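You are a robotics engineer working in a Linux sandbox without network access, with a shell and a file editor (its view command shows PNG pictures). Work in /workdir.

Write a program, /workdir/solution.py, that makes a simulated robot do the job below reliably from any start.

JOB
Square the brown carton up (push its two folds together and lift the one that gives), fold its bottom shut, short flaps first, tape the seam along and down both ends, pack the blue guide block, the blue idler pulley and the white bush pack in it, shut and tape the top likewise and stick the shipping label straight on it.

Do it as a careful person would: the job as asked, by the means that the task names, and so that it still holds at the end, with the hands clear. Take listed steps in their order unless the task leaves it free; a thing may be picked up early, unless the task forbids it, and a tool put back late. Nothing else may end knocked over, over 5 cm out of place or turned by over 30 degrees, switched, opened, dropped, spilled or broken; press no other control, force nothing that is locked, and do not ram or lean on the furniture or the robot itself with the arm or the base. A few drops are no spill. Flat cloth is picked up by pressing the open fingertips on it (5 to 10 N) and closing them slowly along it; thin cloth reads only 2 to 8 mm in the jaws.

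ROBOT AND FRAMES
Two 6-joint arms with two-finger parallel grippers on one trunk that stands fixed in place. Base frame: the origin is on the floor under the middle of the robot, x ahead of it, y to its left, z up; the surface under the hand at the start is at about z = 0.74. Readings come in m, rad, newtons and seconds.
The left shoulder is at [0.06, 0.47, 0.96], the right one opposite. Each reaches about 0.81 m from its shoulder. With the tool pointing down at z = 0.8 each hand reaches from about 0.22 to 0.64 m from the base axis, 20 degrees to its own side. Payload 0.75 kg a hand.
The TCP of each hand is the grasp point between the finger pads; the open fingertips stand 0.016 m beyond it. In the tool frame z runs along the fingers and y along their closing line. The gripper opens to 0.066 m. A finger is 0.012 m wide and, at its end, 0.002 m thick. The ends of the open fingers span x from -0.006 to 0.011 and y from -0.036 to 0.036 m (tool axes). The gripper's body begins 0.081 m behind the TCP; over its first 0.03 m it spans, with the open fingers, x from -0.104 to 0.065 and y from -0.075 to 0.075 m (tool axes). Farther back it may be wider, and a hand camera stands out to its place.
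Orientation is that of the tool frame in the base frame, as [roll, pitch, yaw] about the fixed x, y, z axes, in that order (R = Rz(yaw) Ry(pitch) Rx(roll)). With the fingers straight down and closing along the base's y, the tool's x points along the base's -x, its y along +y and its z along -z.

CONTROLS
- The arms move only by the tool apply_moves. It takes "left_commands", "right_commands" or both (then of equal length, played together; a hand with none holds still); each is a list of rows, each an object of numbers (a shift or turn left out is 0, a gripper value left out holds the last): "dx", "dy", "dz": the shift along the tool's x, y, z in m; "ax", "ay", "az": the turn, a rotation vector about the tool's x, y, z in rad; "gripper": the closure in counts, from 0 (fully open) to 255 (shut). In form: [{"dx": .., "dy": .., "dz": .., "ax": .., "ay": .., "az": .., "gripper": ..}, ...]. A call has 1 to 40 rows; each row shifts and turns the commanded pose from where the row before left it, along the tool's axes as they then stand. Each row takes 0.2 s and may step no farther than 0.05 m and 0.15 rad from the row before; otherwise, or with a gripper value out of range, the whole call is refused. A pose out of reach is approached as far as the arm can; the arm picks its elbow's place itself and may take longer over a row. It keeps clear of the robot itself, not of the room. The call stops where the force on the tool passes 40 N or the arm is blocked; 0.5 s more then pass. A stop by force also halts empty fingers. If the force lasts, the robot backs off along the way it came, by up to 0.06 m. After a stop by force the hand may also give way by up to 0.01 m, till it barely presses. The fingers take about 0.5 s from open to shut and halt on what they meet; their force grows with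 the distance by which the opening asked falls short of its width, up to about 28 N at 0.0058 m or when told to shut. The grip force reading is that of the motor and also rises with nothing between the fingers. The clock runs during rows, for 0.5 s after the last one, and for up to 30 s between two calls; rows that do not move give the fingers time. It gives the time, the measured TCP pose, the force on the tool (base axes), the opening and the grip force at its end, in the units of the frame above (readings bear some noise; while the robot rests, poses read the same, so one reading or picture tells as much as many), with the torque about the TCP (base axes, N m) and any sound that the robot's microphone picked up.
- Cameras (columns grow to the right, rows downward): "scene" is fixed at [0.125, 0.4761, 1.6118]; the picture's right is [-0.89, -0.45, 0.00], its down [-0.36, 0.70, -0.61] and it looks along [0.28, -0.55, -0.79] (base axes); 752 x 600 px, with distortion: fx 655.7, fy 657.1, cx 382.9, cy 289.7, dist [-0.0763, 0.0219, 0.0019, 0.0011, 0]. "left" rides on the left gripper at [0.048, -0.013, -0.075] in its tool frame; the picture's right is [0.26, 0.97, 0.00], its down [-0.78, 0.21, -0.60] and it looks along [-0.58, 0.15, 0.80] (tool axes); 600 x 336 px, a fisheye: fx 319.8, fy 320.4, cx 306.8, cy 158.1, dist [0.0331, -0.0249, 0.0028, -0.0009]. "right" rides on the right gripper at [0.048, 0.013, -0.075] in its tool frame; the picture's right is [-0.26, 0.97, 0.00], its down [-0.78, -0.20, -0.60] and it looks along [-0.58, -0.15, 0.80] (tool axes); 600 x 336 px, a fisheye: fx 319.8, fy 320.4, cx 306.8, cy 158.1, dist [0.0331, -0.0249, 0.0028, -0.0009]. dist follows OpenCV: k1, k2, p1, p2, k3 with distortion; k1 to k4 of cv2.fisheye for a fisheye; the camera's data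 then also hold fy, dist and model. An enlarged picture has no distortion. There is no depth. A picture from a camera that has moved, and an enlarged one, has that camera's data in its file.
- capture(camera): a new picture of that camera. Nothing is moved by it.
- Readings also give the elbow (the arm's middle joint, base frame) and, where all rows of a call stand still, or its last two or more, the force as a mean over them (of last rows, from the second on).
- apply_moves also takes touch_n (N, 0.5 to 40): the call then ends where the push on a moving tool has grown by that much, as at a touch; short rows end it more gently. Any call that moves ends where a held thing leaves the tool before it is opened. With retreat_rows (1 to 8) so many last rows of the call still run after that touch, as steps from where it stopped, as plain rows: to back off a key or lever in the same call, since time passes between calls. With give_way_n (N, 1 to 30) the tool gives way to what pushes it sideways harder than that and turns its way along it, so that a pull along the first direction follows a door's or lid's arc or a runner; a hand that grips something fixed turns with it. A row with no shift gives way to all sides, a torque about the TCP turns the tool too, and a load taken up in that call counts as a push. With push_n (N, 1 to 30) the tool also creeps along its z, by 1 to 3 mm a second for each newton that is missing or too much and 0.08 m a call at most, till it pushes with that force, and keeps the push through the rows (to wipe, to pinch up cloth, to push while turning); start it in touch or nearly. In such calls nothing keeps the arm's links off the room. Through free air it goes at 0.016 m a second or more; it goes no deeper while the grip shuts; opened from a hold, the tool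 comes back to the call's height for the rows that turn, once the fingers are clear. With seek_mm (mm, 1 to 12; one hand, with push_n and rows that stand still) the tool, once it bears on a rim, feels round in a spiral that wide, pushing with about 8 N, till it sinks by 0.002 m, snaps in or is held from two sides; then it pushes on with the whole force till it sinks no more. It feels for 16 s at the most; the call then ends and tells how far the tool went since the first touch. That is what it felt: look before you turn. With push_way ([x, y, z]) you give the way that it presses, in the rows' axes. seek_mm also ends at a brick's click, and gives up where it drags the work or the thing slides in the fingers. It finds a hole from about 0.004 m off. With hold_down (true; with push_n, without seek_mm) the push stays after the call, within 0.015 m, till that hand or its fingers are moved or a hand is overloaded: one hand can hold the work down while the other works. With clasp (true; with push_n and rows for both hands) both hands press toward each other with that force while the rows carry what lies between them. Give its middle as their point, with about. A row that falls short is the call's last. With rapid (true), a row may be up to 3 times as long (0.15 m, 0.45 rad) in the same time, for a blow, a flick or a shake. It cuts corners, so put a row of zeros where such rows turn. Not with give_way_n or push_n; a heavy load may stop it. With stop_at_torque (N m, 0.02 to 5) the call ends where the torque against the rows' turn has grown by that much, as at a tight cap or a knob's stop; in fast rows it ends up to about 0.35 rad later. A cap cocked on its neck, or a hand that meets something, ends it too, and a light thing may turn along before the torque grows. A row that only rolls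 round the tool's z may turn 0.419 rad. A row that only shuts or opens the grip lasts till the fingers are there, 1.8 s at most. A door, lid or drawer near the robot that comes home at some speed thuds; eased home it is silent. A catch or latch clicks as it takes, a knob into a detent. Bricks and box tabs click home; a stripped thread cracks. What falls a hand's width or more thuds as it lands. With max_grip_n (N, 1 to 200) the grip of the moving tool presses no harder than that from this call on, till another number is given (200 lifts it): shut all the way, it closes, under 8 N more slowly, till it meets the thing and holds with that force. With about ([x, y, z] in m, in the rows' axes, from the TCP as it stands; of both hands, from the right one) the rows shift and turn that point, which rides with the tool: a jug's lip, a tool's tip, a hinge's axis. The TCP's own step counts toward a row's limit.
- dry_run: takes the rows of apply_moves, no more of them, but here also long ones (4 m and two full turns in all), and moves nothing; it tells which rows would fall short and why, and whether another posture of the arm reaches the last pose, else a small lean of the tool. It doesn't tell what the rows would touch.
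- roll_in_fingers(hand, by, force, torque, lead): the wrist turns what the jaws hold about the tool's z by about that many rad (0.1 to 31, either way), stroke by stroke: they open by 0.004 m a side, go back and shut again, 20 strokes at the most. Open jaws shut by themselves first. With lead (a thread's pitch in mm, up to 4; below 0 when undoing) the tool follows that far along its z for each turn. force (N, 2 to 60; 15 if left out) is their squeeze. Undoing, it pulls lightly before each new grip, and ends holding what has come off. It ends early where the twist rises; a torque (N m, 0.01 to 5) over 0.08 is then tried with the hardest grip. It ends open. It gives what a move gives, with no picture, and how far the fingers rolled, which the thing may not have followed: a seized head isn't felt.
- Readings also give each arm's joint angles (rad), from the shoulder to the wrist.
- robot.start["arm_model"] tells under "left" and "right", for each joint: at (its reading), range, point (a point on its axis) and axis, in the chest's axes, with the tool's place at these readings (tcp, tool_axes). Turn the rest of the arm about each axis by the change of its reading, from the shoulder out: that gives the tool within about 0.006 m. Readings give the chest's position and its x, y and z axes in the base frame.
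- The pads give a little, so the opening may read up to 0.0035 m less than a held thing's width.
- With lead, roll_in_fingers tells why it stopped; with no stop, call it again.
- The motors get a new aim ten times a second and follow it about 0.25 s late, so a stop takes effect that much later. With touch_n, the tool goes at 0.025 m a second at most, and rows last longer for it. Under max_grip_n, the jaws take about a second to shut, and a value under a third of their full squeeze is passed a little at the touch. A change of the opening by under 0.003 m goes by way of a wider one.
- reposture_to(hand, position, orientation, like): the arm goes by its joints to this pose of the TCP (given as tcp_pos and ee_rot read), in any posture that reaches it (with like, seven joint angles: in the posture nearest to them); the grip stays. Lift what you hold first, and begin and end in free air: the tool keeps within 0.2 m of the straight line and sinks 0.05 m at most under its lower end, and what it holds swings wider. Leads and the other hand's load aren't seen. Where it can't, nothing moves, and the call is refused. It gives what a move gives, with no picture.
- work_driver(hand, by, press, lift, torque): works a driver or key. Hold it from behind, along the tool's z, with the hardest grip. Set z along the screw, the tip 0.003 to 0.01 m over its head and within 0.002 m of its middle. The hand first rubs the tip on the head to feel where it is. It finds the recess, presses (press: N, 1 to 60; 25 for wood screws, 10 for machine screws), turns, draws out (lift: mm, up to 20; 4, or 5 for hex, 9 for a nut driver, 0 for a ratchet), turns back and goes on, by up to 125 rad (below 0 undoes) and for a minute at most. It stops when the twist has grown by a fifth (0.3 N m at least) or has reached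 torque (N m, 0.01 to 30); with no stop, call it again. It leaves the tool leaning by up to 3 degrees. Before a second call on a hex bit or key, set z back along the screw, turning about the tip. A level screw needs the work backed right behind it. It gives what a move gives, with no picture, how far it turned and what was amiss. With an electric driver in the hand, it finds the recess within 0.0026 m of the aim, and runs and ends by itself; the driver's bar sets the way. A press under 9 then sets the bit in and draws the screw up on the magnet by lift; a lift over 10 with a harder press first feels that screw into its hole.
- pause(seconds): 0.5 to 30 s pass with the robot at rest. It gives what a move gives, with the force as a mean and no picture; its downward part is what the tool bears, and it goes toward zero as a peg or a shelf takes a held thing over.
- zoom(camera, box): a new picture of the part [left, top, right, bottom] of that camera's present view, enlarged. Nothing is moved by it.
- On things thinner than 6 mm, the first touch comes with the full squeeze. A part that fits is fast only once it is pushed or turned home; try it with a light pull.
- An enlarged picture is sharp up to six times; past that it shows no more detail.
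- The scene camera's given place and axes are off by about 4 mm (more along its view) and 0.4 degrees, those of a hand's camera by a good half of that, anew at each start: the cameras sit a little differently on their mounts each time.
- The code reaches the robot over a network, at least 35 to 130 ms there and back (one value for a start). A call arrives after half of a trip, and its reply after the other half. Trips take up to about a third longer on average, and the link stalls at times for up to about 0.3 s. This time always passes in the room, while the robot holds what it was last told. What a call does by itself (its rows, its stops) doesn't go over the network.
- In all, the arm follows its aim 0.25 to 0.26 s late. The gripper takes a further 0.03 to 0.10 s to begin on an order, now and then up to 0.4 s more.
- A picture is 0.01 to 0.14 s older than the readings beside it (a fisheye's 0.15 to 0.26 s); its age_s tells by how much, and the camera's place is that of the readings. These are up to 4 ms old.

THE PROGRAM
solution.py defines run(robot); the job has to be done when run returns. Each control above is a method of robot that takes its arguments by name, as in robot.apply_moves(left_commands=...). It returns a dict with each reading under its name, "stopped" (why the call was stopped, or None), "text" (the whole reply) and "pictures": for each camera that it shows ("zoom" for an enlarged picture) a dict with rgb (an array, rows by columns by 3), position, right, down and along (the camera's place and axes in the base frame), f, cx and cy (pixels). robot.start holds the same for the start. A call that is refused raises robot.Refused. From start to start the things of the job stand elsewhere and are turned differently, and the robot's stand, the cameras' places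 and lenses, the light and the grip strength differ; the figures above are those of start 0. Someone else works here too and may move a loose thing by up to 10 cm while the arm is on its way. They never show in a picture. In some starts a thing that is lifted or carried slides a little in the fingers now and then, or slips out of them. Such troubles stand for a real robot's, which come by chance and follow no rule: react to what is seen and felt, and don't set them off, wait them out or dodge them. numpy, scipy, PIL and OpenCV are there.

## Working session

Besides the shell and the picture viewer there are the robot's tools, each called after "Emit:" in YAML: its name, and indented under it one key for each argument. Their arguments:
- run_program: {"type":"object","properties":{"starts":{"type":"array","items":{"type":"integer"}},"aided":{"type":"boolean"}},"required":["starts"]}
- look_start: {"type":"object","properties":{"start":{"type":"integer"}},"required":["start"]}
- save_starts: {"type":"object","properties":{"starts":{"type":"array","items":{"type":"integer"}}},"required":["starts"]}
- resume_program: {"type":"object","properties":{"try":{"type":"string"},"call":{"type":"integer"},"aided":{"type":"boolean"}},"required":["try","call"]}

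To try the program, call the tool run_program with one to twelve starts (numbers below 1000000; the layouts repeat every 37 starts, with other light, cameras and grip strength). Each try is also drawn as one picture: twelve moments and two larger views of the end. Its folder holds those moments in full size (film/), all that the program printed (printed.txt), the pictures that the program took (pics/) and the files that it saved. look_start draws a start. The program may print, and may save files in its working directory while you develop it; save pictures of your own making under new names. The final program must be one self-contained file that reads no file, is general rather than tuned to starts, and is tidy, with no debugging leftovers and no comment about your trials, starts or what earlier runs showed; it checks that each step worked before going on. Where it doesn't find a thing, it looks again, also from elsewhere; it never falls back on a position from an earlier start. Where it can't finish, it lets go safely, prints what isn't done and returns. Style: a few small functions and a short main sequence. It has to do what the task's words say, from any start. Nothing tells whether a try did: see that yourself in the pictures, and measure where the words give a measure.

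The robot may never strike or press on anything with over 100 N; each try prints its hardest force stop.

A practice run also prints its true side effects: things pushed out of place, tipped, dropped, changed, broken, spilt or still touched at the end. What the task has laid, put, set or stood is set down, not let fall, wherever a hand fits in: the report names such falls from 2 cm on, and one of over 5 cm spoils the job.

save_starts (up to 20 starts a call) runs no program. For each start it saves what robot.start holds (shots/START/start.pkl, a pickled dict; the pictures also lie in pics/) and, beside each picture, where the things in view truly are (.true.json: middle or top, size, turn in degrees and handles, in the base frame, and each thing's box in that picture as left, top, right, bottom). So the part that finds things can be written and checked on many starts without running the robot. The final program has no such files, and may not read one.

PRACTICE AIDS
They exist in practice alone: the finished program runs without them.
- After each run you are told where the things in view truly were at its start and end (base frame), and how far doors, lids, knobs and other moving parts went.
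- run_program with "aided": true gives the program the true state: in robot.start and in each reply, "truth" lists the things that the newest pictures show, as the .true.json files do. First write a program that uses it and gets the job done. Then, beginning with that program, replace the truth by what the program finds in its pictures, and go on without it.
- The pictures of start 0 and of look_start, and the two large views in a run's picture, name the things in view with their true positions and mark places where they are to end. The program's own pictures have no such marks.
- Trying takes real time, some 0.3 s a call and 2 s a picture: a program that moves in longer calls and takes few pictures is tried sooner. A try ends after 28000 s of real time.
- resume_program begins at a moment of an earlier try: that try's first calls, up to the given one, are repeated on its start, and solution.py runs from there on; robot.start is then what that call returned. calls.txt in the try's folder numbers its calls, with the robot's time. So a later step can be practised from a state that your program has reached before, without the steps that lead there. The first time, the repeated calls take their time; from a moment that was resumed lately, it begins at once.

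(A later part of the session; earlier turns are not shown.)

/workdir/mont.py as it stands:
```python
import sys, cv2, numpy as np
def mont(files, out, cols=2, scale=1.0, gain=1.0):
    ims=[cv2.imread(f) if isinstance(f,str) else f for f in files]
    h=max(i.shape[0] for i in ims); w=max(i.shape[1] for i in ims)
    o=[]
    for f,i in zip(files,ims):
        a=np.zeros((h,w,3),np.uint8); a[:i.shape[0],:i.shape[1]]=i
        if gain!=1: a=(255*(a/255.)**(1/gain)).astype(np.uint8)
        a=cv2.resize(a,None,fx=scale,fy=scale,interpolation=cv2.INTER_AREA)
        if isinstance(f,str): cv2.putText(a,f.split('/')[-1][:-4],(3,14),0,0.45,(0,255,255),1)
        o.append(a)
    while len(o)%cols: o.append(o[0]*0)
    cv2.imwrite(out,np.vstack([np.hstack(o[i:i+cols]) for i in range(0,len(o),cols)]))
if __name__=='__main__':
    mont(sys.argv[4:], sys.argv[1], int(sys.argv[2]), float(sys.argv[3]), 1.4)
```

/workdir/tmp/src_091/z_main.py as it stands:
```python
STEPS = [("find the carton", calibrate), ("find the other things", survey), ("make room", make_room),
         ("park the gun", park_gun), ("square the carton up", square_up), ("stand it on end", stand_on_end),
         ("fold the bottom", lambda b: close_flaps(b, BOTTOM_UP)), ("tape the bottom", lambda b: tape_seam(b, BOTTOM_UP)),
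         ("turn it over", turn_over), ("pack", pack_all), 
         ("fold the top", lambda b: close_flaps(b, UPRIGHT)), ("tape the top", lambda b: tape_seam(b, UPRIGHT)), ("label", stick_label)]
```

```bash
cd /workdir && cat src/d_goods.py src/i_pack.py src/z_main.py
```

```text
# ------------------------------------------------------------------ the goods

FEEDER = cuboid((-0.057, 0.087), (-0.06, 0.06), (0, LABEL_HEIGHT + 0.003))
WORK_ZONE = cuboid((0.1, 0.53), (-0.7, 0.17), (TABLE - 0.1, TABLE + 0.1))
GRIP_HEIGHT = 0.008


def survey(bench):
    """Find the edges of the table and the things of the job."""
    bench.stand_clear(WHOLE_TABLE)
    grid = level_grid(vec(0.5, 0.2, TABLE), 80, 0.005)
    bare = cv2.medianBlur(bench.look().sample("table", grid), 5) > 0.5
    bench.table_front = grid[0, bare.sum(axis=0) > 20, 0].min()
    bench.table_left = grid[bare.sum(axis=1) > 20, 0, 1].max()
    for thing in (LABEL, *GOODS):
        bench.places[thing.name] = Place(0.42, 0.15, 0)
        bench.find([thing], 0.4, 90)
    bench.places[GUN.name] = Place(0.52, -0.55, 15)
    _, bench.gun_home = find_gun(bench)


def hand_points(gap):
    """Points on the outside of the hand, from between its fingertips."""
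    fingers = [(x * (0.006 + 0.36 * up), side * (gap / 2 + thickness), -up) for up in np.arange(0, 0.08, 0.007)
               for thickness in (0.1 * up, 0.003 + 0.43 * up) for x in (-1, 0, 1) for side in (-1, 1)]
    return np.vstack([fingers, HAND_BODY])


def obstacles(bench, thing):
    """The solids that the hand has to keep off when it handles this thing."""
    others = [LABEL._replace(solids=[FEEDER]), bench.carton, *GOODS]
    return [bench.places[other.name].to_world(other.corners) for other in others if other.name != thing.name]


def grips(thing):
    """Ways to hold the thing across its width, in its own frame, each with how far it is from plain and central."""
    length, width, _ = thing.size
    play = 0.6 * (length - width)
    for yaw, offset, lean in itertools.product(range(0, 360, 180 if play > 0.005 else 20), {0, play, -play}, (0, 25, -25)):
        grip = Pose(vec(offset, 0, GRIP_HEIGHT), pointing(yaw, 90 + lean), min(OPEN, width + 0.016))
        yield grip, abs(offset) / 20 + abs(lean) / 20000


def gripping(place, grip, cant=0):
    """Where the hand is when it holds a thing at the place by this grip; a canted hand reaches farther."""
    return Pose(place.to_world(grip.tip + 0.012 * abs(sin(cant)) * Z), place.axes @ turn(X, cant) @ grip.axes, grip.gap)


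def best_grasp(bench, thing, place):
    """The reachable pose with most room for the hand, and the grip that it gives."""
    arm, solids, options = bench.left, obstacles(bench, thing), []
    for (grip, oddness), cant in itertools.product(grips(thing), (0, 12, -12, 24, -24)):
        pose = gripping(place, grip, cant)
        joints = arm.posture_for([pose.backed(0.06), pose, pose.but(0.04 * Z + 0.005 * unit(pose.tip - arm.shoulder))])
        if joints is not None:
            room, strain = clearance(pose.to_world(hand_points(pose.gap)), solids), abs(joints[5]) + 4 * abs(cant)
            options.append((min(room, 0.004) + min(room, 0.02) / 50 - oddness - strain / 20000, pose, grip))
    if not options:
        raise Failed(f"the {thing.name} is out of reach")
    return max(options, key=lambda option: option[0])[1:]


def within_reach(arm, poses, *then, most=64):
    """The poses, leant away from the shoulder as far as the arm's reach demands."""
    across = turn(Z, bearing(poses[0].tip - arm.shoulder)) @ Y
    options = ([pose.but(axes=turn(across, -lean) @ pose.axes) for pose in poses] for lean in range(0, most + 1, 4))
    return next((leant for leant in options if arm.reaches(*leant, *then)), poses)


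def overhead(arm, pose, height):
    return within_reach(arm, [pose.slack(height * Z, speed=FAST)], pose)[0]


def find_good(bench, thing):
    return bench.find(SHAPES[thing.name], 0.4, 90)


def hover_and_look(bench, thing):
    """Find the thing and look at it once more from above; give its shape and place."""
    arm = bench.left
    for _ in range(4):
        shape, place = find_good(bench, thing)
        grasp, _ = best_grasp(bench, shape, place)
        hover = grasp.but(0.05 * grasp.axes[:, 0] + (bench.headroom - TABLE) * Z, gap=OPEN)
        bench.travel({arm: [*within_reach(arm, [hover], grasp), grasp]}, bench.headroom)
        sighting = identify(bench.look(arm), SHAPES[thing.name], place, 0.03, 90)
        if sighting:
            return sighting
    return find_good(bench, thing)


def holds(bench):
    return bench.load is not None and abs(bench.left.gap - bench.load[0].size[1] + 0.002) < 0.007


def pick(bench, thing):
    """Lift the thing with the left hand, and note its shape and the grip as the load."""
    arm = bench.left
    for _ in range(6):
        shape, place = hover_and_look(bench, thing)
        grasp, grip = best_grasp(bench, shape, place)
        approach = [overhead(arm, grasp.backed(0.05), 0.08), grasp.backed(0.035 + shape.roll / 3000)]
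        bench.perform({arm: approach}, bench.headroom)
        if bench.settle(arm):
            bench.move({arm: [grasp.but(speed=SLOW)]})
        if arm.pose.tip[2] < grasp.tip[2] + 0.011:
            shut, out = grasp.but(gap=SHUT), 0.033 * Z + 0.025 * unit(place.at() - bench.places[LABEL.name].at())
            bench.move({arm: [*[shut] * 4, shut.but(out * Z, speed=SLOW), *within_reach(arm, [shut.but(out), shut.but(out + 0.09 * Z)])]})
            bench.load = shape, grip.but(gap=SHUT)
            if holds(bench):
                return
            bench.load = None
            if arm.gap > 0.01:
                bench.move({arm: [shut.but(out * Z), shut.but(0.005 * Z, speed=SLOW), grasp.but(0.005 * Z, gap=OPEN)]})
        bench.move({arm: [pose.but(gap=OPEN) for pose in approach[::-1]]})
    raise Failed(f"the {thing.name} cannot be picked up")


def free_spot(bench, shape, grip):
    """A place beside the work zone with room for the thing, and the hand's pose there: canted, to lay a tipped thing flat."""
    def merit(place, pose):
        corners = place.to_world(np.vstack([shape.corners, shape.corners + (0, -0.05 * (pose.axes.T @ place.axes)[2, 1], 0)]))
        margin = min(corners[:, 0].min() - bench.table_front, bench.table_left - corners[:, 1].max(),
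                     clearance(corners, [WORK_ZONE]) + 0.01)
        if margin < 0.012 or not bench.left.reaches(pose.backed(0.04), pose, pose.but(0.12 * Z)):
            return -1
        plain = Pose(place.at(z=GRIP_HEIGHT), pointing(bearing(pose.axes[:, 1]) - 90, 90))
        room = clearance(np.vstack([corners, pose.to_world(hand), plain.to_world(hand)]), solids)
        return min(room, 0.03) + min(margin, 0.03) / 3 - place.y / 100

    solids, hand = obstacles(bench, shape), hand_points(OPEN)
    places = [Place(*spot) for spot in cuboid(np.arange(0.3, 0.57, 0.02), np.arange(0.2, 0.5, 0.02), (0, 90, 180, 270))]
    options = [(place, gripping(place, grip, cant)) for place in places for cant in ((44, -44) if shape.roll else [0])]
    return max(options, key=lambda option: merit(*option))


def set_aside(bench):
    """Put the load of the left hand down where there is room."""
    arm, (place, down) = bench.left, free_spot(bench, *bench.load)
    down, away = down.but(0.002 * Z), down.backed(0.04, gap=OPEN, speed=SLOW)
    bench.travel({arm: [down.but(0.12 * Z), down]}, bench.headroom)
    if holds(bench):
        bench.move({arm: [down.but(0.04 * Z), down.but(push=-2 * Z, speed=SLOW)]})
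        bench.move({arm: [arm.aim.slack(gap=OPEN)] * 2 + [away, overhead(arm, away, 0.09)]})
    bench.places[bench.load[0].name], bench.load = place, None


def in_the_way(bench, thing):
    return clearance(bench.places[thing.name].to_world(thing.corners), [WORK_ZONE]) < -0.01


def clear_goods(bench):
    """Move the goods away from where the carton is worked on."""
    for _ in range(9):
        pending = [thing for thing in GOODS if in_the_way(bench, thing)]
        if not pending:
            return
        pick(bench, max(pending, key=lambda thing: bench.places[thing.name].y))
        set_aside(bench)
        for thing in GOODS:
            find_good(bench, thing)
    raise Failed("the goods cannot be moved out of the way")
# ------------------------------------------------------------------ packing

PACKING = Place(0.37, 0, 20)
STOW_LEAN, HAND_WAIST = 20, vec(-0.02, 0, -0.107)
BERTHS = {BLOCK.name: (1, -0.01, 0, -0.018), PULLEY.name: (-1, -0.018, -15, 0), PACK.name: (-1, 0.014, 5, -0.026)}


def packing_place(bench):
    return PACKING.clear_of(bench.places[LABEL.name].to_world(FEEDER), bench.carton.corners, 0.03, (-0.042, 0.008))


def turn_over(bench):
    """Roll the carton onto its taped side, which the tape on its end then shows."""
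    for _ in range(3):
        carry(bench, Clasp(find_box(bench, BOTTOM_UP, FLAPS_DOWN), 0.12, 40, 20), Clasp(packing_place(bench), 0.069, -140, -40))
        place = find_box(bench, UPRIGHT, FLAPS_UP)
        view = view_of_end(bench, bench.left, place, 0.08)
        if shows_tape(view, place, [HALF_LENGTH + CARD], 0.015 + TAPE_LEG / 2):
            return
        if not shows_tape(view, place, [HALF_LENGTH + CARD], BOTTOM_UP - TAPE_LEG):
            break
    raise Failed("the carton cannot be turned over")


def stowing(thing, box):
    """The way to the thing's berth, out of the flaps' swing. The hand is so wide that it enters one side at a time."""
    def at(height, across, pitch, slid=0):
        axes = box.axes @ turn(Y, -side * STOW_LEAN) @ pointing(-90, 90 + pitch)
        return Pose(box.at(side * across, along + slid, height) - axes @ HAND_WAIST * (1, 1, 0), axes, speed=SLOW)

    (side, along, last_pitch, slide), (length, width, _) = BERTHS[thing.name], thing.size
    floor = 2 * CARD + GRIP_HEIGHT + (width * sin(STOW_LEAN) + length * abs(sin(last_pitch)) / 2) / 2
    return [at(0.24, 0, -16, 0.025), at(0.22, 0, -16, 0.02), at(0.17, 0, -12, 0.01), at(0.145, 0.007, -10), at(0.118, 0.007, -8),
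            at(0.095, -0.006, -6), at(0.06, -0.004, last_pitch), at(floor + 0.011, -0.001, last_pitch),
            at(floor + 0.011, -0.001, last_pitch, slide), at(floor, 0, last_pitch, slide)]


def stow(bench, box):
    """Set the load of the left hand down in the carton; say whether it got there."""
    arm, thing = bench.left, bench.load[0]
    way = stowing(thing, box)
    bench.travel({arm: way}, way[0].tip[2])
    if not holds(bench):
        return False
    bench.move({arm: way[:2]})
    bench.settle(arm)
    bench.move({arm: way[2:]})
    arrived = holds(bench) and arm.pose.tip[2] < way[-1].tip[2] + 0.011
    if arrived:
        bench.move({arm: [way[-1].but(gap=thing.size[1] + 0.011)] * 3})
        bench.load = None
    bench.move({arm: [pose for pose in way[-4::-1] if pose.tip[2] > arm.pose.tip[2]] or way[:1]})
    return arrived


def lies_inside(bench, thing, box):
    """Whether the thing shows in the carton, apart from those that were packed before it."""
    view, solids = bench.look_closely(bench.left, box.at(), 0.36), []
    for good in GOODS:
        sighting = identify(view, [shape._replace(proof=0.45) for shape in SHAPES[good.name]], box, 0.1, 90)
        inside = sighting and (np.abs(box.to_local(sighting[1].at())[:2]) < (HALF_WIDTH, HALF_LENGTH)).all()
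        if good is thing:
            return inside and clearance(sighting[1].at(z=0.01)[None], solids) > 0.005
        if inside:
            solids.append(sighting[1].to_world(sighting[0].corners))


def pack(bench, thing):
    for _ in range(7):
        box = measured(bench, placed(bench, packing_place(bench), UPRIGHT, FLAPS_UP))
        pick(bench, thing)
        shape, grip = bench.load
        stowed = not shape.roll and not grip.tip[0] and grip.axes[2, 2] < -0.99 and stow(bench, box)
        if holds(bench):
            set_aside(bench)
        elif stowed or lies_inside(bench, thing, box):
            bench.places[thing.name] = box
            return
    raise Failed(f"the {thing.name} does not go into the carton")
# ------------------------------------------------------------------ the job

def return_gun(bench):
    carton = bench.places[FLAT.name].to_world(bench.carton.corners)
    home = bench.gun_home.clear_of(carton, GUN.corners, 0.02, (0, -0.025))
    places = (home.towards(GUN_PARK, share) for share in np.linspace(0, 1, 11))
    put_gun(bench, next((place for place in places if gun_grasp(bench.right, place)), GUN_PARK))


def let_go(bench):
    """Put down whatever the hands hold and take them clear of the table."""
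    for needed, action in ((holds(bench), lambda: set_aside(bench)), (has_gun(bench.right), lambda: lay_gun(bench, GUN_PARK)),
                           (True, lambda: bench.fold_up(*bench.arms))):
        for arm in bench.arms:
            arm.aim_here()
        if needed:
            with contextlib.suppress(Failed, bench.robot.Refused):
                action()


STEPS = [("find the carton", calibrate),
         ("find the other things", survey),
         ("make room", make_room),
         ("square the carton up", square_up),
         ("stand it on end", stand_on_end),
         ("fold the short bottom flaps", close_short, BOTTOM_UP),
         ("fold the long bottom flaps", close_long, BOTTOM_UP),
         ("tape the bottom", tape_seam, BOTTOM_UP),
         ("turn the carton over", turn_over),
         *((f"pack the {thing.name}", pack, thing) for thing in GOODS),
         ("fold the short top flaps", close_short, UPRIGHT),
         ("fold the long top flaps", close_long, UPRIGHT),
         ("tape the top", tape_seam, UPRIGHT),
         ("stick the label on", stick_label),
         ("put the tape gun back", return_gun)]


def accomplish(bench, name, step, *arguments):
    """Take a step, and once more with free hands if it fails; say whether it worked."""
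    for _ in range(2):
        try:
            step(bench, *arguments)
            return True
        except (Failed, bench.robot.Refused) as trouble:
            print(f"Could not {name}: {trouble}.")
            let_go(bench)
    return False


def run(robot):
    bench = Bench(robot)
    for done, step in enumerate(STEPS):
        if not accomplish(bench, *step):
            print(f"Not done: {', '.join(name for name, *_ in STEPS[done:])}.")
            return
    let_go(bench)
```

```bash
cd /workdir && cat src/f_erect.py src/g_flaps.py
```

```text
# ------------------------------------------------------------------ squaring the carton up

LINED_UP = Place(0.37, -0.235, 0)


def sliding(arm, start, goal, spot):
    """Waypoints that press steep fingertips on a spot of the flat carton and take it to the goal; or None."""
    tips = [start.towards(goal, min(1, 1.6 * share))._replace(yaw=start.towards(goal, share).yaw).at(*spot, 0.011 - 0.002 * arm.side)
            for share in np.linspace(0, 1, 9)]
    tips.append(tips[-1] + 0.012 * unit(tips[-1] - tips[0]))
    for dip, swing in itertools.product((75, 85, 65, 55), (0, 25)):
        way = [Pose(tip, arm.radial(tip, dip, swing), SHUT, -8 * Z, speed=SLOW) for tip in tips]
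        way = [way[0].slack(0.06 * Z), way[0].slack(0.02 * Z), way[0].but(push=-3 * Z, speed=CREEP), *way, way[-1].slack(0.06 * Z)]
        if arm.reaches(*way):
            return way
    return None


def slide_flat(bench, start, goal):
    """Slide the flat carton under both hands, or under the right one alone where the left does not reach."""
    spots = [vec(0.11 * cos(angle), 0.17 * sin(angle)) for angle in vec(95, 115, 75, 135, 55) - start.towards(goal, 0.5).yaw]
    plans = [{arm: sliding(arm, start, goal, share * spot) for arm, share in zip(bench.arms, (1, -0.5))} for spot in spots]
    for plan in *plans, {bench.right: sliding(bench.right, start, goal, (0, 0))}:
        if all(plan.values()):
            bench.travel(plan, TABLE + 0.18)
            bench.move({arm: way[1:3] for arm, way in plan.items()})
            for arm in plan:
                arm.aim = plan[arm][3]
                bench.bear(arm, -Z)
            return bench.move({arm: way[3:] for arm, way in plan.items()})
    raise Failed("the flat carton is out of reach")


def line_up(bench):
    """Bring the flat carton square in front of the robot, with both folds in reach."""
    for _ in range(7):
        place = find_flat(bench, 0.25)
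        if place.is_near(LINED_UP, 0.018, 6):
            return place
        slide_flat(bench, place, LINED_UP)
        bench.places[FLAT.name] = LINED_UP
    raise Failed("the flat carton cannot be lined up")


def on_fold(place, angle, ahead=0, down=0, speed=SLOW):
    """The right hand with its upper fingertip in the fold, when the carton is opened by this angle."""
    axes = place.axes @ turn(X, np.interp(angle, (60, 135), (40, -5))) @ pointing(0, 90)
    fold = place.at(0, -SLOT - 2 * HALF_WIDTH * cos(angle), CARD + 2 * HALF_WIDTH * sin(angle))
    return Pose(fold - 0.0075 * axes[:, 1], axes, 0.011, place.axes @ (0, ahead, -down), speed=speed)


def at_fold(place, ahead=0, speed=SLOW):
    """The left hand with its fingertips on the table against the left fold."""
    axes = place.axes @ turn(X, -41) @ pointing(180, 90)
    return Pose(place.at(0, FOLD + 0.002, 0.001), axes, SHUT, place.axes @ (0, -ahead, -2), speed=speed)


def raise_fold(bench, place, ease):
    """Push the folds together, the right hand eased off the table, and lift its fold till the walls stand; say whether it gave."""
    left, right = bench.arms
    ends = {left: at_fold(place, 15, CREEP), right: on_fold(place, 2, 15, 2, CREEP).but(ease * Z)}
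    ways = {}
    for arm, end in ends.items():
        beside = end.but(place.axes @ (0, min(0, 0.022 * arm.side), 0), push=-2 * Z)
        ways[arm] = [overhead(arm, beside, 0.1), beside.slack(0.02 * Z, speed=FAST), beside, end.but(push=-2 * Z), end]
    bench.travel({left: ways[left], right: [*ways[right], on_fold(place, 90), on_fold(place, 136)]}, TABLE + 0.15)
    gave = bench.move(ways)
    for stages in ((14, 13, 1), (25, 8, 2), (37, 6, 2), (50, 5, 2)), ((63, 5, 3), (76, 4, 5), (90, 3, 8)):
        plan = {left: [at_fold(place, ahead) for _, ahead, _ in stages], right: [on_fold(place, *stage) for stage in stages]}
        gave = gave and bench.move(plan) and norm(left.pose.tip - right.pose.tip) < 2 * FOLD - 0.01
    if not gave:
        bench.move({arm: way[1::-1] for arm, way in ways.items()})
    return gave


def bend_beyond_square(bench, place):
    """Slide the carton clear of the label and fold it over so far that it springs back square."""
    left, right, eased, place = *bench.arms, on_fold(place, 90, 3, 4), place.shifted(0, -0.05)
    bench.move({left: [left.aim.slack(0.02 * Z), at_fold(place, 4).but(0.02 * Z)],
                right: [eased, on_fold(place, 90, 2, 4), on_fold(place, 92, 3, 14)]})
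    bench.bear(right, -Z)
    bench.move({left: [left.aim.slack(place.axes @ away, speed=FAST) for away in ((0, 0.05, 0.03), (0, 0.2, 0.15))]})
    bench.move({right: [on_fold(place, *stage) for stage in ((102, 1, 11), (114, 0, 8), (126, 0, 6), (134, 0, 5))]})
    bench.wait(5)
    bench.move({right: [*(on_fold(place, angle) for angle in (124, 112, 100)), on_fold(place, 90).but(0.06 * Z)]})
    bench.places[FLAT.name] = place


def find_tube(bench):
    """Where the lying carton is, and by what angle it is open."""
    def sighting(angle):
        seen, merit = locate(scene, lying_tube(angle), place, 0.15, 20)
        return merit + sum(locate(view, lying_tube(angle), seen, 0, 0)[1] for view in closer if view), seen, angle

    place = bench.places[FLAT.name]
    bench.stand_clear(place.to_world(lying_tube(90).corners))
    scene, closer = bench.look(), [bench.look_closely(bench.left, place.at(0, HALF_WIDTH, HALF_WIDTH), 0.22, back=0.33)]
    _, bench.places[FLAT.name], angle = max(map(sighting, (2, 20, 40, 60, 75, 83, 90, 97, 105)))
    return bench.places[FLAT.name], angle


def square_up(bench):
    for ease in 0, 0.0015, 0.003, -0.0015:
        place = line_up(bench).shifted(0, 0.01)
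        if raise_fold(bench, place, ease):
            bend_beyond_square(bench, place)
        place, angle = find_tube(bench)
        if angle > 70:
            return
        if angle > 10:
            slide_flat(bench, place, LINED_UP)
    raise Failed("the carton does not open")


# ------------------------------------------------------------------ carrying the carton

STATION = Place(0.387, -0.16, 39)


class Clasp(NamedTuple):
    """Both hands on the end walls: the open left one rolls the carton, the shut right one is its pivot."""
    place: Place
    height: float
    roll: float = 60
    lean: float = 40
    heading: float = 80

    def towards(self, goal, share):
        return Clasp(self.place.towards(goal.place, share), *((1 - share) * vec(*self[1:]) + share * vec(*goal[1:])))

    def hands(self, squeeze=0, raised=0.0, apart=0.0, speed=SLOW):
        along, axes = self.place.axes @ Y, self.place.axes @ turn(Y, self.roll) @ pointing(-90, self.lean)
        middle, half = self.place.at(z=self.height + raised), (HALF_LENGTH + 0.006 + apart) * along
        return (Pose(middle + half, axes, 0.06, -squeeze * along, speed=speed),
                Pose(middle - half, pointing(self.heading + self.place.yaw / 2, 30), SHUT, squeeze * along, speed=speed))


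def carry(bench, start, goal, squeeze=14):
    """Clasp the carton, lift it as high as its roll needs and set it down again; say whether it was held."""
    def plan(*stages):
        return dict(zip(bench.arms, zip(*stages)))

    def held(*stages):
        bench.move(plan(*stages))
        return norm(bench.left.pose.tip - bench.right.pose.tip) > 2 * HALF_LENGTH

    level = 0.19 if start.roll != goal.roll else start.height + 0.012
    way = [start.towards(goal, share)._replace(height=level).hands(squeeze, speed=0.1) for share in np.linspace(0, 1, 9)]
    there = [start.hands(0, 0.13, 0.05), start.hands(0, 0.015, 0.025, FAST), start.hands(), start.hands(squeeze)]
    bench.travel(plan(*there, *way, goal.hands()), max(HIGH, bench.headroom))
    end = goal if held(*there) else start
    carried = end is goal and held(*way) and held(goal.hands(squeeze, -0.005))
    bench.move(plan(end.hands(), end.hands(), end.hands(0, 0.015, 0.025), end.hands(0, 0.15, 0.05, FAST)))
    bench.places[FLAT.name] = end.place
    return carried


def shift(bench, start, goal, height):
    """Carry the standing carton from one place to another, in a clasp that both arms reach."""
    def reached(first, last):
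        stages = first.hands(0, 0.15, 0.05), first.hands(0, 0.015, 0.025), first.hands(), last.hands(), last.hands(0, 0.15, 0.05)
        return all(arm.reaches(*way) for arm, way in zip(bench.arms, zip(*stages)))

    options = [(Clasp(start, height, *left, heading), Clasp(goal, height, *left, heading))
               for left in ((60, 40), (70, 50), (60, 60), (0, 60)) for heading in (80, 60)]
    carry(bench, *next((option for option in options if reached(*option)), options[0]))


def stand_on_end(bench):
    tube = bench.places[FLAT.name]
    for _ in range(3):
        if carry(bench, Clasp(tube.shifted(0, HALF_WIDTH), HALF_WIDTH, -90, 2 - tube.yaw), Clasp(STATION, FLAT_SIDE, 0, 35), 9):
            return
        tube, _ = find_tube(bench)
    raise Failed("the carton cannot be stood on end")
# ------------------------------------------------------------------ the flaps

BOTTOM_UP, UPRIGHT = WALL + FLAP + 0.001, WALL + CARD
FLAPS_UP, SHORT_IN, FAR_IN, LONG_IN, FLAPS_DOWN = (0, 0, 0), (90, 0, 0), (90, 52, 0), (90, 52, 52), (90, 90, 90)
LONG_ARC = (0, 0, 0), (10, 6, 0), (25, 7.5, 2), (38, 7, 4), (51, 5.5, 6), (64, 3.5, 7), (77, 1.5, 8), (90, 0, 9)
LONG_FOLD = [-20], [-15], *LONG_ARC, [90], [70], [45]


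def on_short_flap(arm, place, top, angle, force=0):
    """A shut hand on the short flap at its end of the carton, when that is folded in by an angle."""
    flap = place.axes @ turn(X, arm.side * angle)
    tip = place.at(0, arm.side * (HALF_LENGTH + 0.002), top - CARD) + flap @ (0, 0.005 * arm.side, 0.055)
    axes = pointing(place.yaw - 90 * arm.side, np.interp(angle, (90, 145), (62, 76)) - 4 * arm.side)
    return Pose(tip, axes, SHUT, flap @ (0, -arm.side * force, 0), speed=SLOW)


def on_long_flap(arm, place, top, angle, inwards=0, down=0, radius=None):
    """The left hand on the far long flap or the right hand on the near one, folded in by an angle."""
    flap = place.axes @ turn(Y, -arm.side * angle)
    tip = place.at(arm.side * HALF_WIDTH, 0, top) + flap @ (0.005 * arm.side, 0, radius or np.interp(angle, (40, 90), (0.068, 0.055)))
    axes = arm.radial(place.at(), 49 - 5 * arm.side, -8 - 8 * arm.side)
    return Pose(tip, axes, SHUT, place.axes @ (-arm.side * inwards, 0, -down), speed=SLOW)


def between_short_flaps(arm, place, top, depth, inwards=0, down=0):
    """The open hand this deep in the gap between the short flaps, where it wedges both of them down."""
    tip = place.at(-0.054, 0, top - depth)
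    swing = np.copysign(10, place.yaw - bearing(tip - arm.shoulder))
    return Pose(tip, arm.radial(tip, 90, swing, 180), OPEN, place.axes @ (inwards, 0, -down), speed=SLOW)


def fold_pair(bench, ways, top, seconds):
    """Fold flaps in, hold them while the creases set and let them rise in three last stages; say whether they gave."""
    ways = {arm: within_reach(arm, way) for arm, way in ways.items()}
    bench.perform({arm: [overhead(arm, way[0], 0.06), *way[:-5]] for arm, way in ways.items()}, TABLE + top + 0.11)
    gave = all(norm(arm.pose.tip - way[-6].tip) < 0.024 for arm, way in ways.items())
    if gave:
        bench.move({arm: way[-5:-3] for arm, way in ways.items()})
        bench.wait(seconds)
    ways = {arm: way[-3:] if gave else way[-6::-1] for arm, way in ways.items()}
    bench.move({arm: [*way, overhead(arm, way[-1], 0.08)] for arm, way in ways.items()})
    return gave


def fold_short(bench, place, top):
    place, stages = measured(bench, place), [[-20], [0], *([angle, 5] for angle in range(13, 144, 13)), [115], [90], [70]]
    return fold_pair(bench, {arm: [on_short_flap(arm, place, top, *stage) for stage in stages] for arm in bench.arms}, top, 25)


def fold_long(bench, arm, place, top):
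    """The arm folds its long flap while the other one backs the opposite wall up."""
    beside = [[-20], (-70, 0, 0, 0.02), (0, 0, 0, -0.008)]
    backing = [*beside, *((0, inwards, 0, -0.008) for _, inwards, _ in LONG_ARC[1:]), *beside[::-1]]
    return fold_pair(bench, {hand: [on_long_flap(hand, place, top, *stage) for stage in stages]
                             for hand, stages in ((arm, LONG_FOLD), (bench.other(arm), backing))}, top, 4)


def fold_far(bench, place, top):
    return fold_long(bench, bench.left, place, top)


def fold_near(bench, place, top):
    return fold_long(bench, bench.right, place, top)


def fold_far_wedged(bench, place, top):
    """The right hand keeps proud short flaps out of the far flap's way, and holds the carton by resting on the near flap."""
    left, right = bench.arms
    keeping = [[-0.06], [-0.02], *((0.022, inwards / 2, 7) for _, inwards, _ in LONG_ARC[:-2]), [-0.02], *[[-0.06]] * 4]
    return fold_pair(bench, {left: [on_long_flap(left, place.shifted(0, 0.035), top, *stage) for stage in LONG_FOLD],
                             right: [between_short_flaps(right, place, top, *stage) for stage in keeping]}, top, 4)


def find_box(bench, top, *states):
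    """Where the standing carton is, with its flaps in whichever of the states fits best."""
    bench.carton, place = bench.find([standing_box(top, *state) for state in states], 0.15, 30)
    return place


def measured(bench, place):
    """The carton's place as seen from right above it."""
    arm = bench.left if place.y > STATION.y / 2 else bench.right
    view = bench.look_closely(arm, place.at(z=bench.carton.size[2]), 0.24)
    bench.fold_up(arm)
    return (identify(view, [bench.carton], place, 0.03, 12) or (None, place))[1]


def placed(bench, goal, top, *states):
    """The carton's place, after it has been moved to the goal if it stood off it."""
    for _ in range(4):
        place = find_box(bench, top, *states)
        if not place.is_near(goal, 0.018, 4):
            place = measured(bench, place)
        if place.is_near(goal, 0.022, 4.7):
            return place
        shift(bench, place, goal, top - 0.03)
    raise Failed("the carton does not stay within reach")


def fold_flaps(bench, top, states, attempts):
    """Try the folds in turn till the flaps give, and not the whole carton."""
    for fold in attempts:
        place = placed(bench, STATION, top, *states)
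        if fold(bench, place, top) and find_box(bench, top, *states).is_near(place, 0.025, 15):
            return
    raise Failed("the flaps jam")


def close_short(bench, top):
    fold_flaps(bench, top, (FLAPS_UP, SHORT_IN), [fold_short] * 3)


def close_long(bench, top):
    fold_flaps(bench, top, (SHORT_IN, FAR_IN), [fold_far, fold_far_wedged] * 2)
    fold_flaps(bench, top, (FAR_IN, LONG_IN), [fold_near] * 3)
```

```bash
cd /workdir && ls runs/109_start39*/my | sed -n 1,200p | tr '\n' ' ' | cut -c1-1500; echo; grep -n "pic " runs/109_start39*/log.txt | tail -20 | cut -c1-160; grep -n "^\[37[0-9]\]\|^\[38[0-9]\]" runs/109_start39*/log.txt | grep -v pic | cut -c1-220 | head
```

```text
003_scene.pkl 003_scene.png 005_scene.pkl 005_scene.png 007_scene.pkl 007_scene.png 010_left.pkl 010_left.png 013_left.pkl 013_left.png 016_left.pkl 016_left.png 019_left.pkl 019_left.png 022_left.pkl 022_left.png 025_left.pkl 025_left.png 030_right.pkl 030_right.png 033_right.pkl 033_right.png 036_right.pkl 036_right.png 039_right.pkl 039_right.png 042_right.pkl 042_right.png 045_right.pkl 045_right.png 049_scene.pkl 049_scene.png 051_scene.pkl 051_scene.png 054_scene.pkl 054_scene.png 056_scene.pkl 056_scene.png 058_scene.pkl 058_scene.png 060_scene.pkl 060_scene.png 062_scene.pkl 062_scene.png 065_right.pkl 065_right.png 068_scene.pkl 068_scene.png 071_right.pkl 071_right.png 075_scene.pkl 075_scene.png 078_left.pkl 078_left.png 091_scene.pkl 091_scene.png 093_scene.pkl 093_scene.png 095_scene.pkl 095_scene.png 098_right.pkl 098_right.png 101_right.pkl 101_right.png 110_right.pkl 110_right.png 114_scene.pkl 114_scene.png 116_scene.pkl 116_scene.png 124_scene.pkl 124_scene.png 126_scene.pkl 126_scene.png 143_scene.pkl 143_scene.png 146_left.pkl 146_left.png 160_scene.pkl 160_scene.png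 163_right.pkl 163_right.png 172_scene.pkl 172_scene.png 175_scene.pkl 175_scene.png 183_scene.pkl 183_scene.png 185_scene.pkl 185_scene.png 193_scene.pkl 193_scene.png 196_scene.pkl 196_scene.png 199_right.pkl 199_right.png 209_left.pkl 209_left.png 232_right.pkl 232_right.png 235_scene.pkl 235_scene.png 238_left.pkl 238_left.png 242_right.pkl 242_right.png 247_scene.pkl 247_scene.png 260_scen

397:[372] pic scene views_of<find
402:[375] pic left hover_and_look<pick
404:[378] pic scene views_of<find
409:[381] pic left hover_and_look<pick
411:[384] pic scene views_of<find
416:[387] pic left hover_and_look<pick
418:[390] pic scene views_of<find
428:[397] pic scene views_of<find
433:[400] pic left hover_and_look<pick
435:[403] pic scene views_of<find
440:[406] pic left hover_and_look<pick
442:[409] pic scene views_of<find
447:[412] pic left hover_and_look<pick
449:[415] pic scene views_of<find
454:[418] pic left hover_and_look<pick
456:[421] pic scene views_of<find
475:[438] pic scene views_of<find
478:[441] pic left look_closely<measured
499:[445] pic scene views_of<find
502:[448] pic left look_closely<measured
396:[370] 913s stand_clear<views_of | l -11,212,1048 e -1,3,-2 f 1,2,-1 o65 || C 376,-2,792 y19 up90 p-0 w88 rb89
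403:[376] 932s stand_clear<views_of | l -10,212,1048 e -0,3,-2 f 1,2,-1 o65 || C 376,-2,792 y19 up90 p-0 w88 rb89
410:[382] 950s stand_clear<views_of | l -11,212,1048 e -1,3,-2 f 0,2,-2 o65 || C 376,-2,792 y19 up90 p-0 w88 rb89
417:[388] 969s stand_clear<views_of | l -10,211,1048 e 0,2,-2 f 1,3,-2 o65 || C 376,-2,792 y19 up90 p-0 w88 rb89
```

```bash
cd /workdir && d=$(ls -d runs/109_start39*) && python3 mont.py tmp/a.png 2 1 $d/my/054_scene.png $d/my/390_scene.png $d/my/387_left.png $d/my/397_scene.png; sed -n 340,396p $d/log.txt | grep -v ' pic ' | cut -c1-200 | tail -22; grep -n "see label\|see bush\|see guide\|see idler" $d/log.txt | head -8
```

```text
[346] 850s settle<pick | l 550,254,780 e -1,-2,-3 f -6,2,0 o63 || C 376,-2,792 y19 up90 p-0 w88 bb90 fb90 ft1 lb90 rb90
[347] 851s settle<pick | l 550,255,780 e -0,-1,-3 f -5,2,1 o63 || C 376,-2,792 y19 up90 p-0 w88 bb90 fb90 ft1 lb90 rb90
[348] 852s pick<pack | l 550,255,746 e -1,-1,-2 f -0,-1,1 o63 || C 376,-2,792 y19 up90 p-0 w88 bb90 fb90 ft1 lb90 rb90
[349] 855s pick<pack | l 539,280,863 e 0,2,-8 f 0,1,-3 o52 <pulley 4,3,-8 t1> || C 376,-2,792 y19 up90 p-0 w88 bb90 fb90 ft1 lb90 rb90
[350] 859s stow<pack | l 343,-22,978 e -2,-3,-2 f -5,5,-3 o52 <pulley 2,1,-6 t25> || C 376,-2,792 y19 up90 p0 w88 bb90 fb90 ft1 lb90 rb90
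[351] 861s stow<pack | l 345,-26,959 e -1,-1,-1 f 0,-1,1 o52 <pulley 2,2,-7 t25> || C 376,-2,792 y19 up90 p0 w88 bb90 fb90 ft1 lb90 rb90
[352] 861s settle<stow | l 346,-26,958 e -1,-1,-2 f 0,0,1 o52 <pulley 2,2,-6 t25> || C 376,-2,792 y19 up90 p0 w88 bb90 fb90 ft1 lb90 rb90
[353] 865s stow<pack | l 351,-43,769 e -2,-1,2 f -0,0,3 o52 <block 20,71,-23 t0> <pulley 3,2,-7 t25> || C 376,-2,792 y19 up90 p0 w88 bb90 fb90 ft1 lb90 rb90
[354] 867s stow<pack | l 346,-46,769 e -6,-4,1 f -2,2,4 o64 || C 376,-2,792 y19 up90 p0 w88 bb90 fb90 ft1 lb89 rb89
[355] 871s stow<pack | l 346,-20,974 e 0,-1,-6 f 1,-1,-1 o65 || C 376,-2,792 y19 up90 p0 w88 bb90 fb90 ft1 lb89 rb89
===== 11 pack the bush pack
[357] 878s stand_clear<views_of | l -10,212,1047 e -0,3,-3 f 0,2,-1 o65 || C 376,-2,792 y19 up90 p-0 w88 rb89
    see carton190/0 372,-2 y19.0 m0.75 ERR -4,-0 y-0.2
[360] 885s look_closely<measured | l 335,-7,1074 e -0,-1,-2 f -3,3,-2 o65 || C 376,-2,792 y19 up90 p0 w88 bb90 fb90 ft1 lb89 rb89
[363] 890s fold_up<measured | l 328,469,1050 e -2,-1,-0 f 3,-0,1 o65 || C 376,-2,792 y19 up90 p-0 w88 rb89
    see carton190/0 372,-2 y21.0 m0.56 ERR -4,0 y1.8
[364] 895s stand_clear<views_of | l -9,211,1047 e 1,2,-3 f -0,3,-1 o65 || C 376,-2,792 y19 up90 p-0 w88 rb89
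    see bush pack30/0 550,85 y85.5 m0.85 ERR -1,-7 y-1.5
    see bush pack45/90 546,92 y67.5 m0.57 ERR -5,-0 y-19.5
    see bush pack70/90 537,102 y76.5 m0.43 ERR -14,10 y-10.5
[367] 904s hover_and_look<pick | l 547,34,983 e 1,-1,-4 f -4,5,-2 o65 || C 376,-2,792 y19 up90 p0 w88 fb90 ft1 lb89 rb89
[370] 913s stand_clear<views_of | l -11,212,1048 e -1,3,-2 f 1,2,-1 o65 || C 376,-2,792 y19 up90 p-0 w88 rb89
43:    see label75/0 645,82 y14.0 m0.93 ERR -1,-8 y-1.0
46:    see guide block28/0 413,117 y44.5 m0.89 ERR -1,-7 y-1.5
49:    see idler pulley26/0 548,253 y168.0 m0.89 ERR 1,-7 y-12.0
52:    see bush pack30/0 550,85 y85.0 m0.80 ERR -1,-7 y-2.0
69:    see guide block28/0 413,117 y45.0 m0.90 ERR -1,-7 y-1.0
70:    see guide block52/90 407,126 y44.5 m0.87 ERR -7,2 y-1.5
73:    see guide block28/0 411,117 y45.5 m0.80 ERR -3,-7 y-0.5
74:    see guide block52/90 413,121 y28.5 m0.28 ERR -1,-3 y-17.5
```

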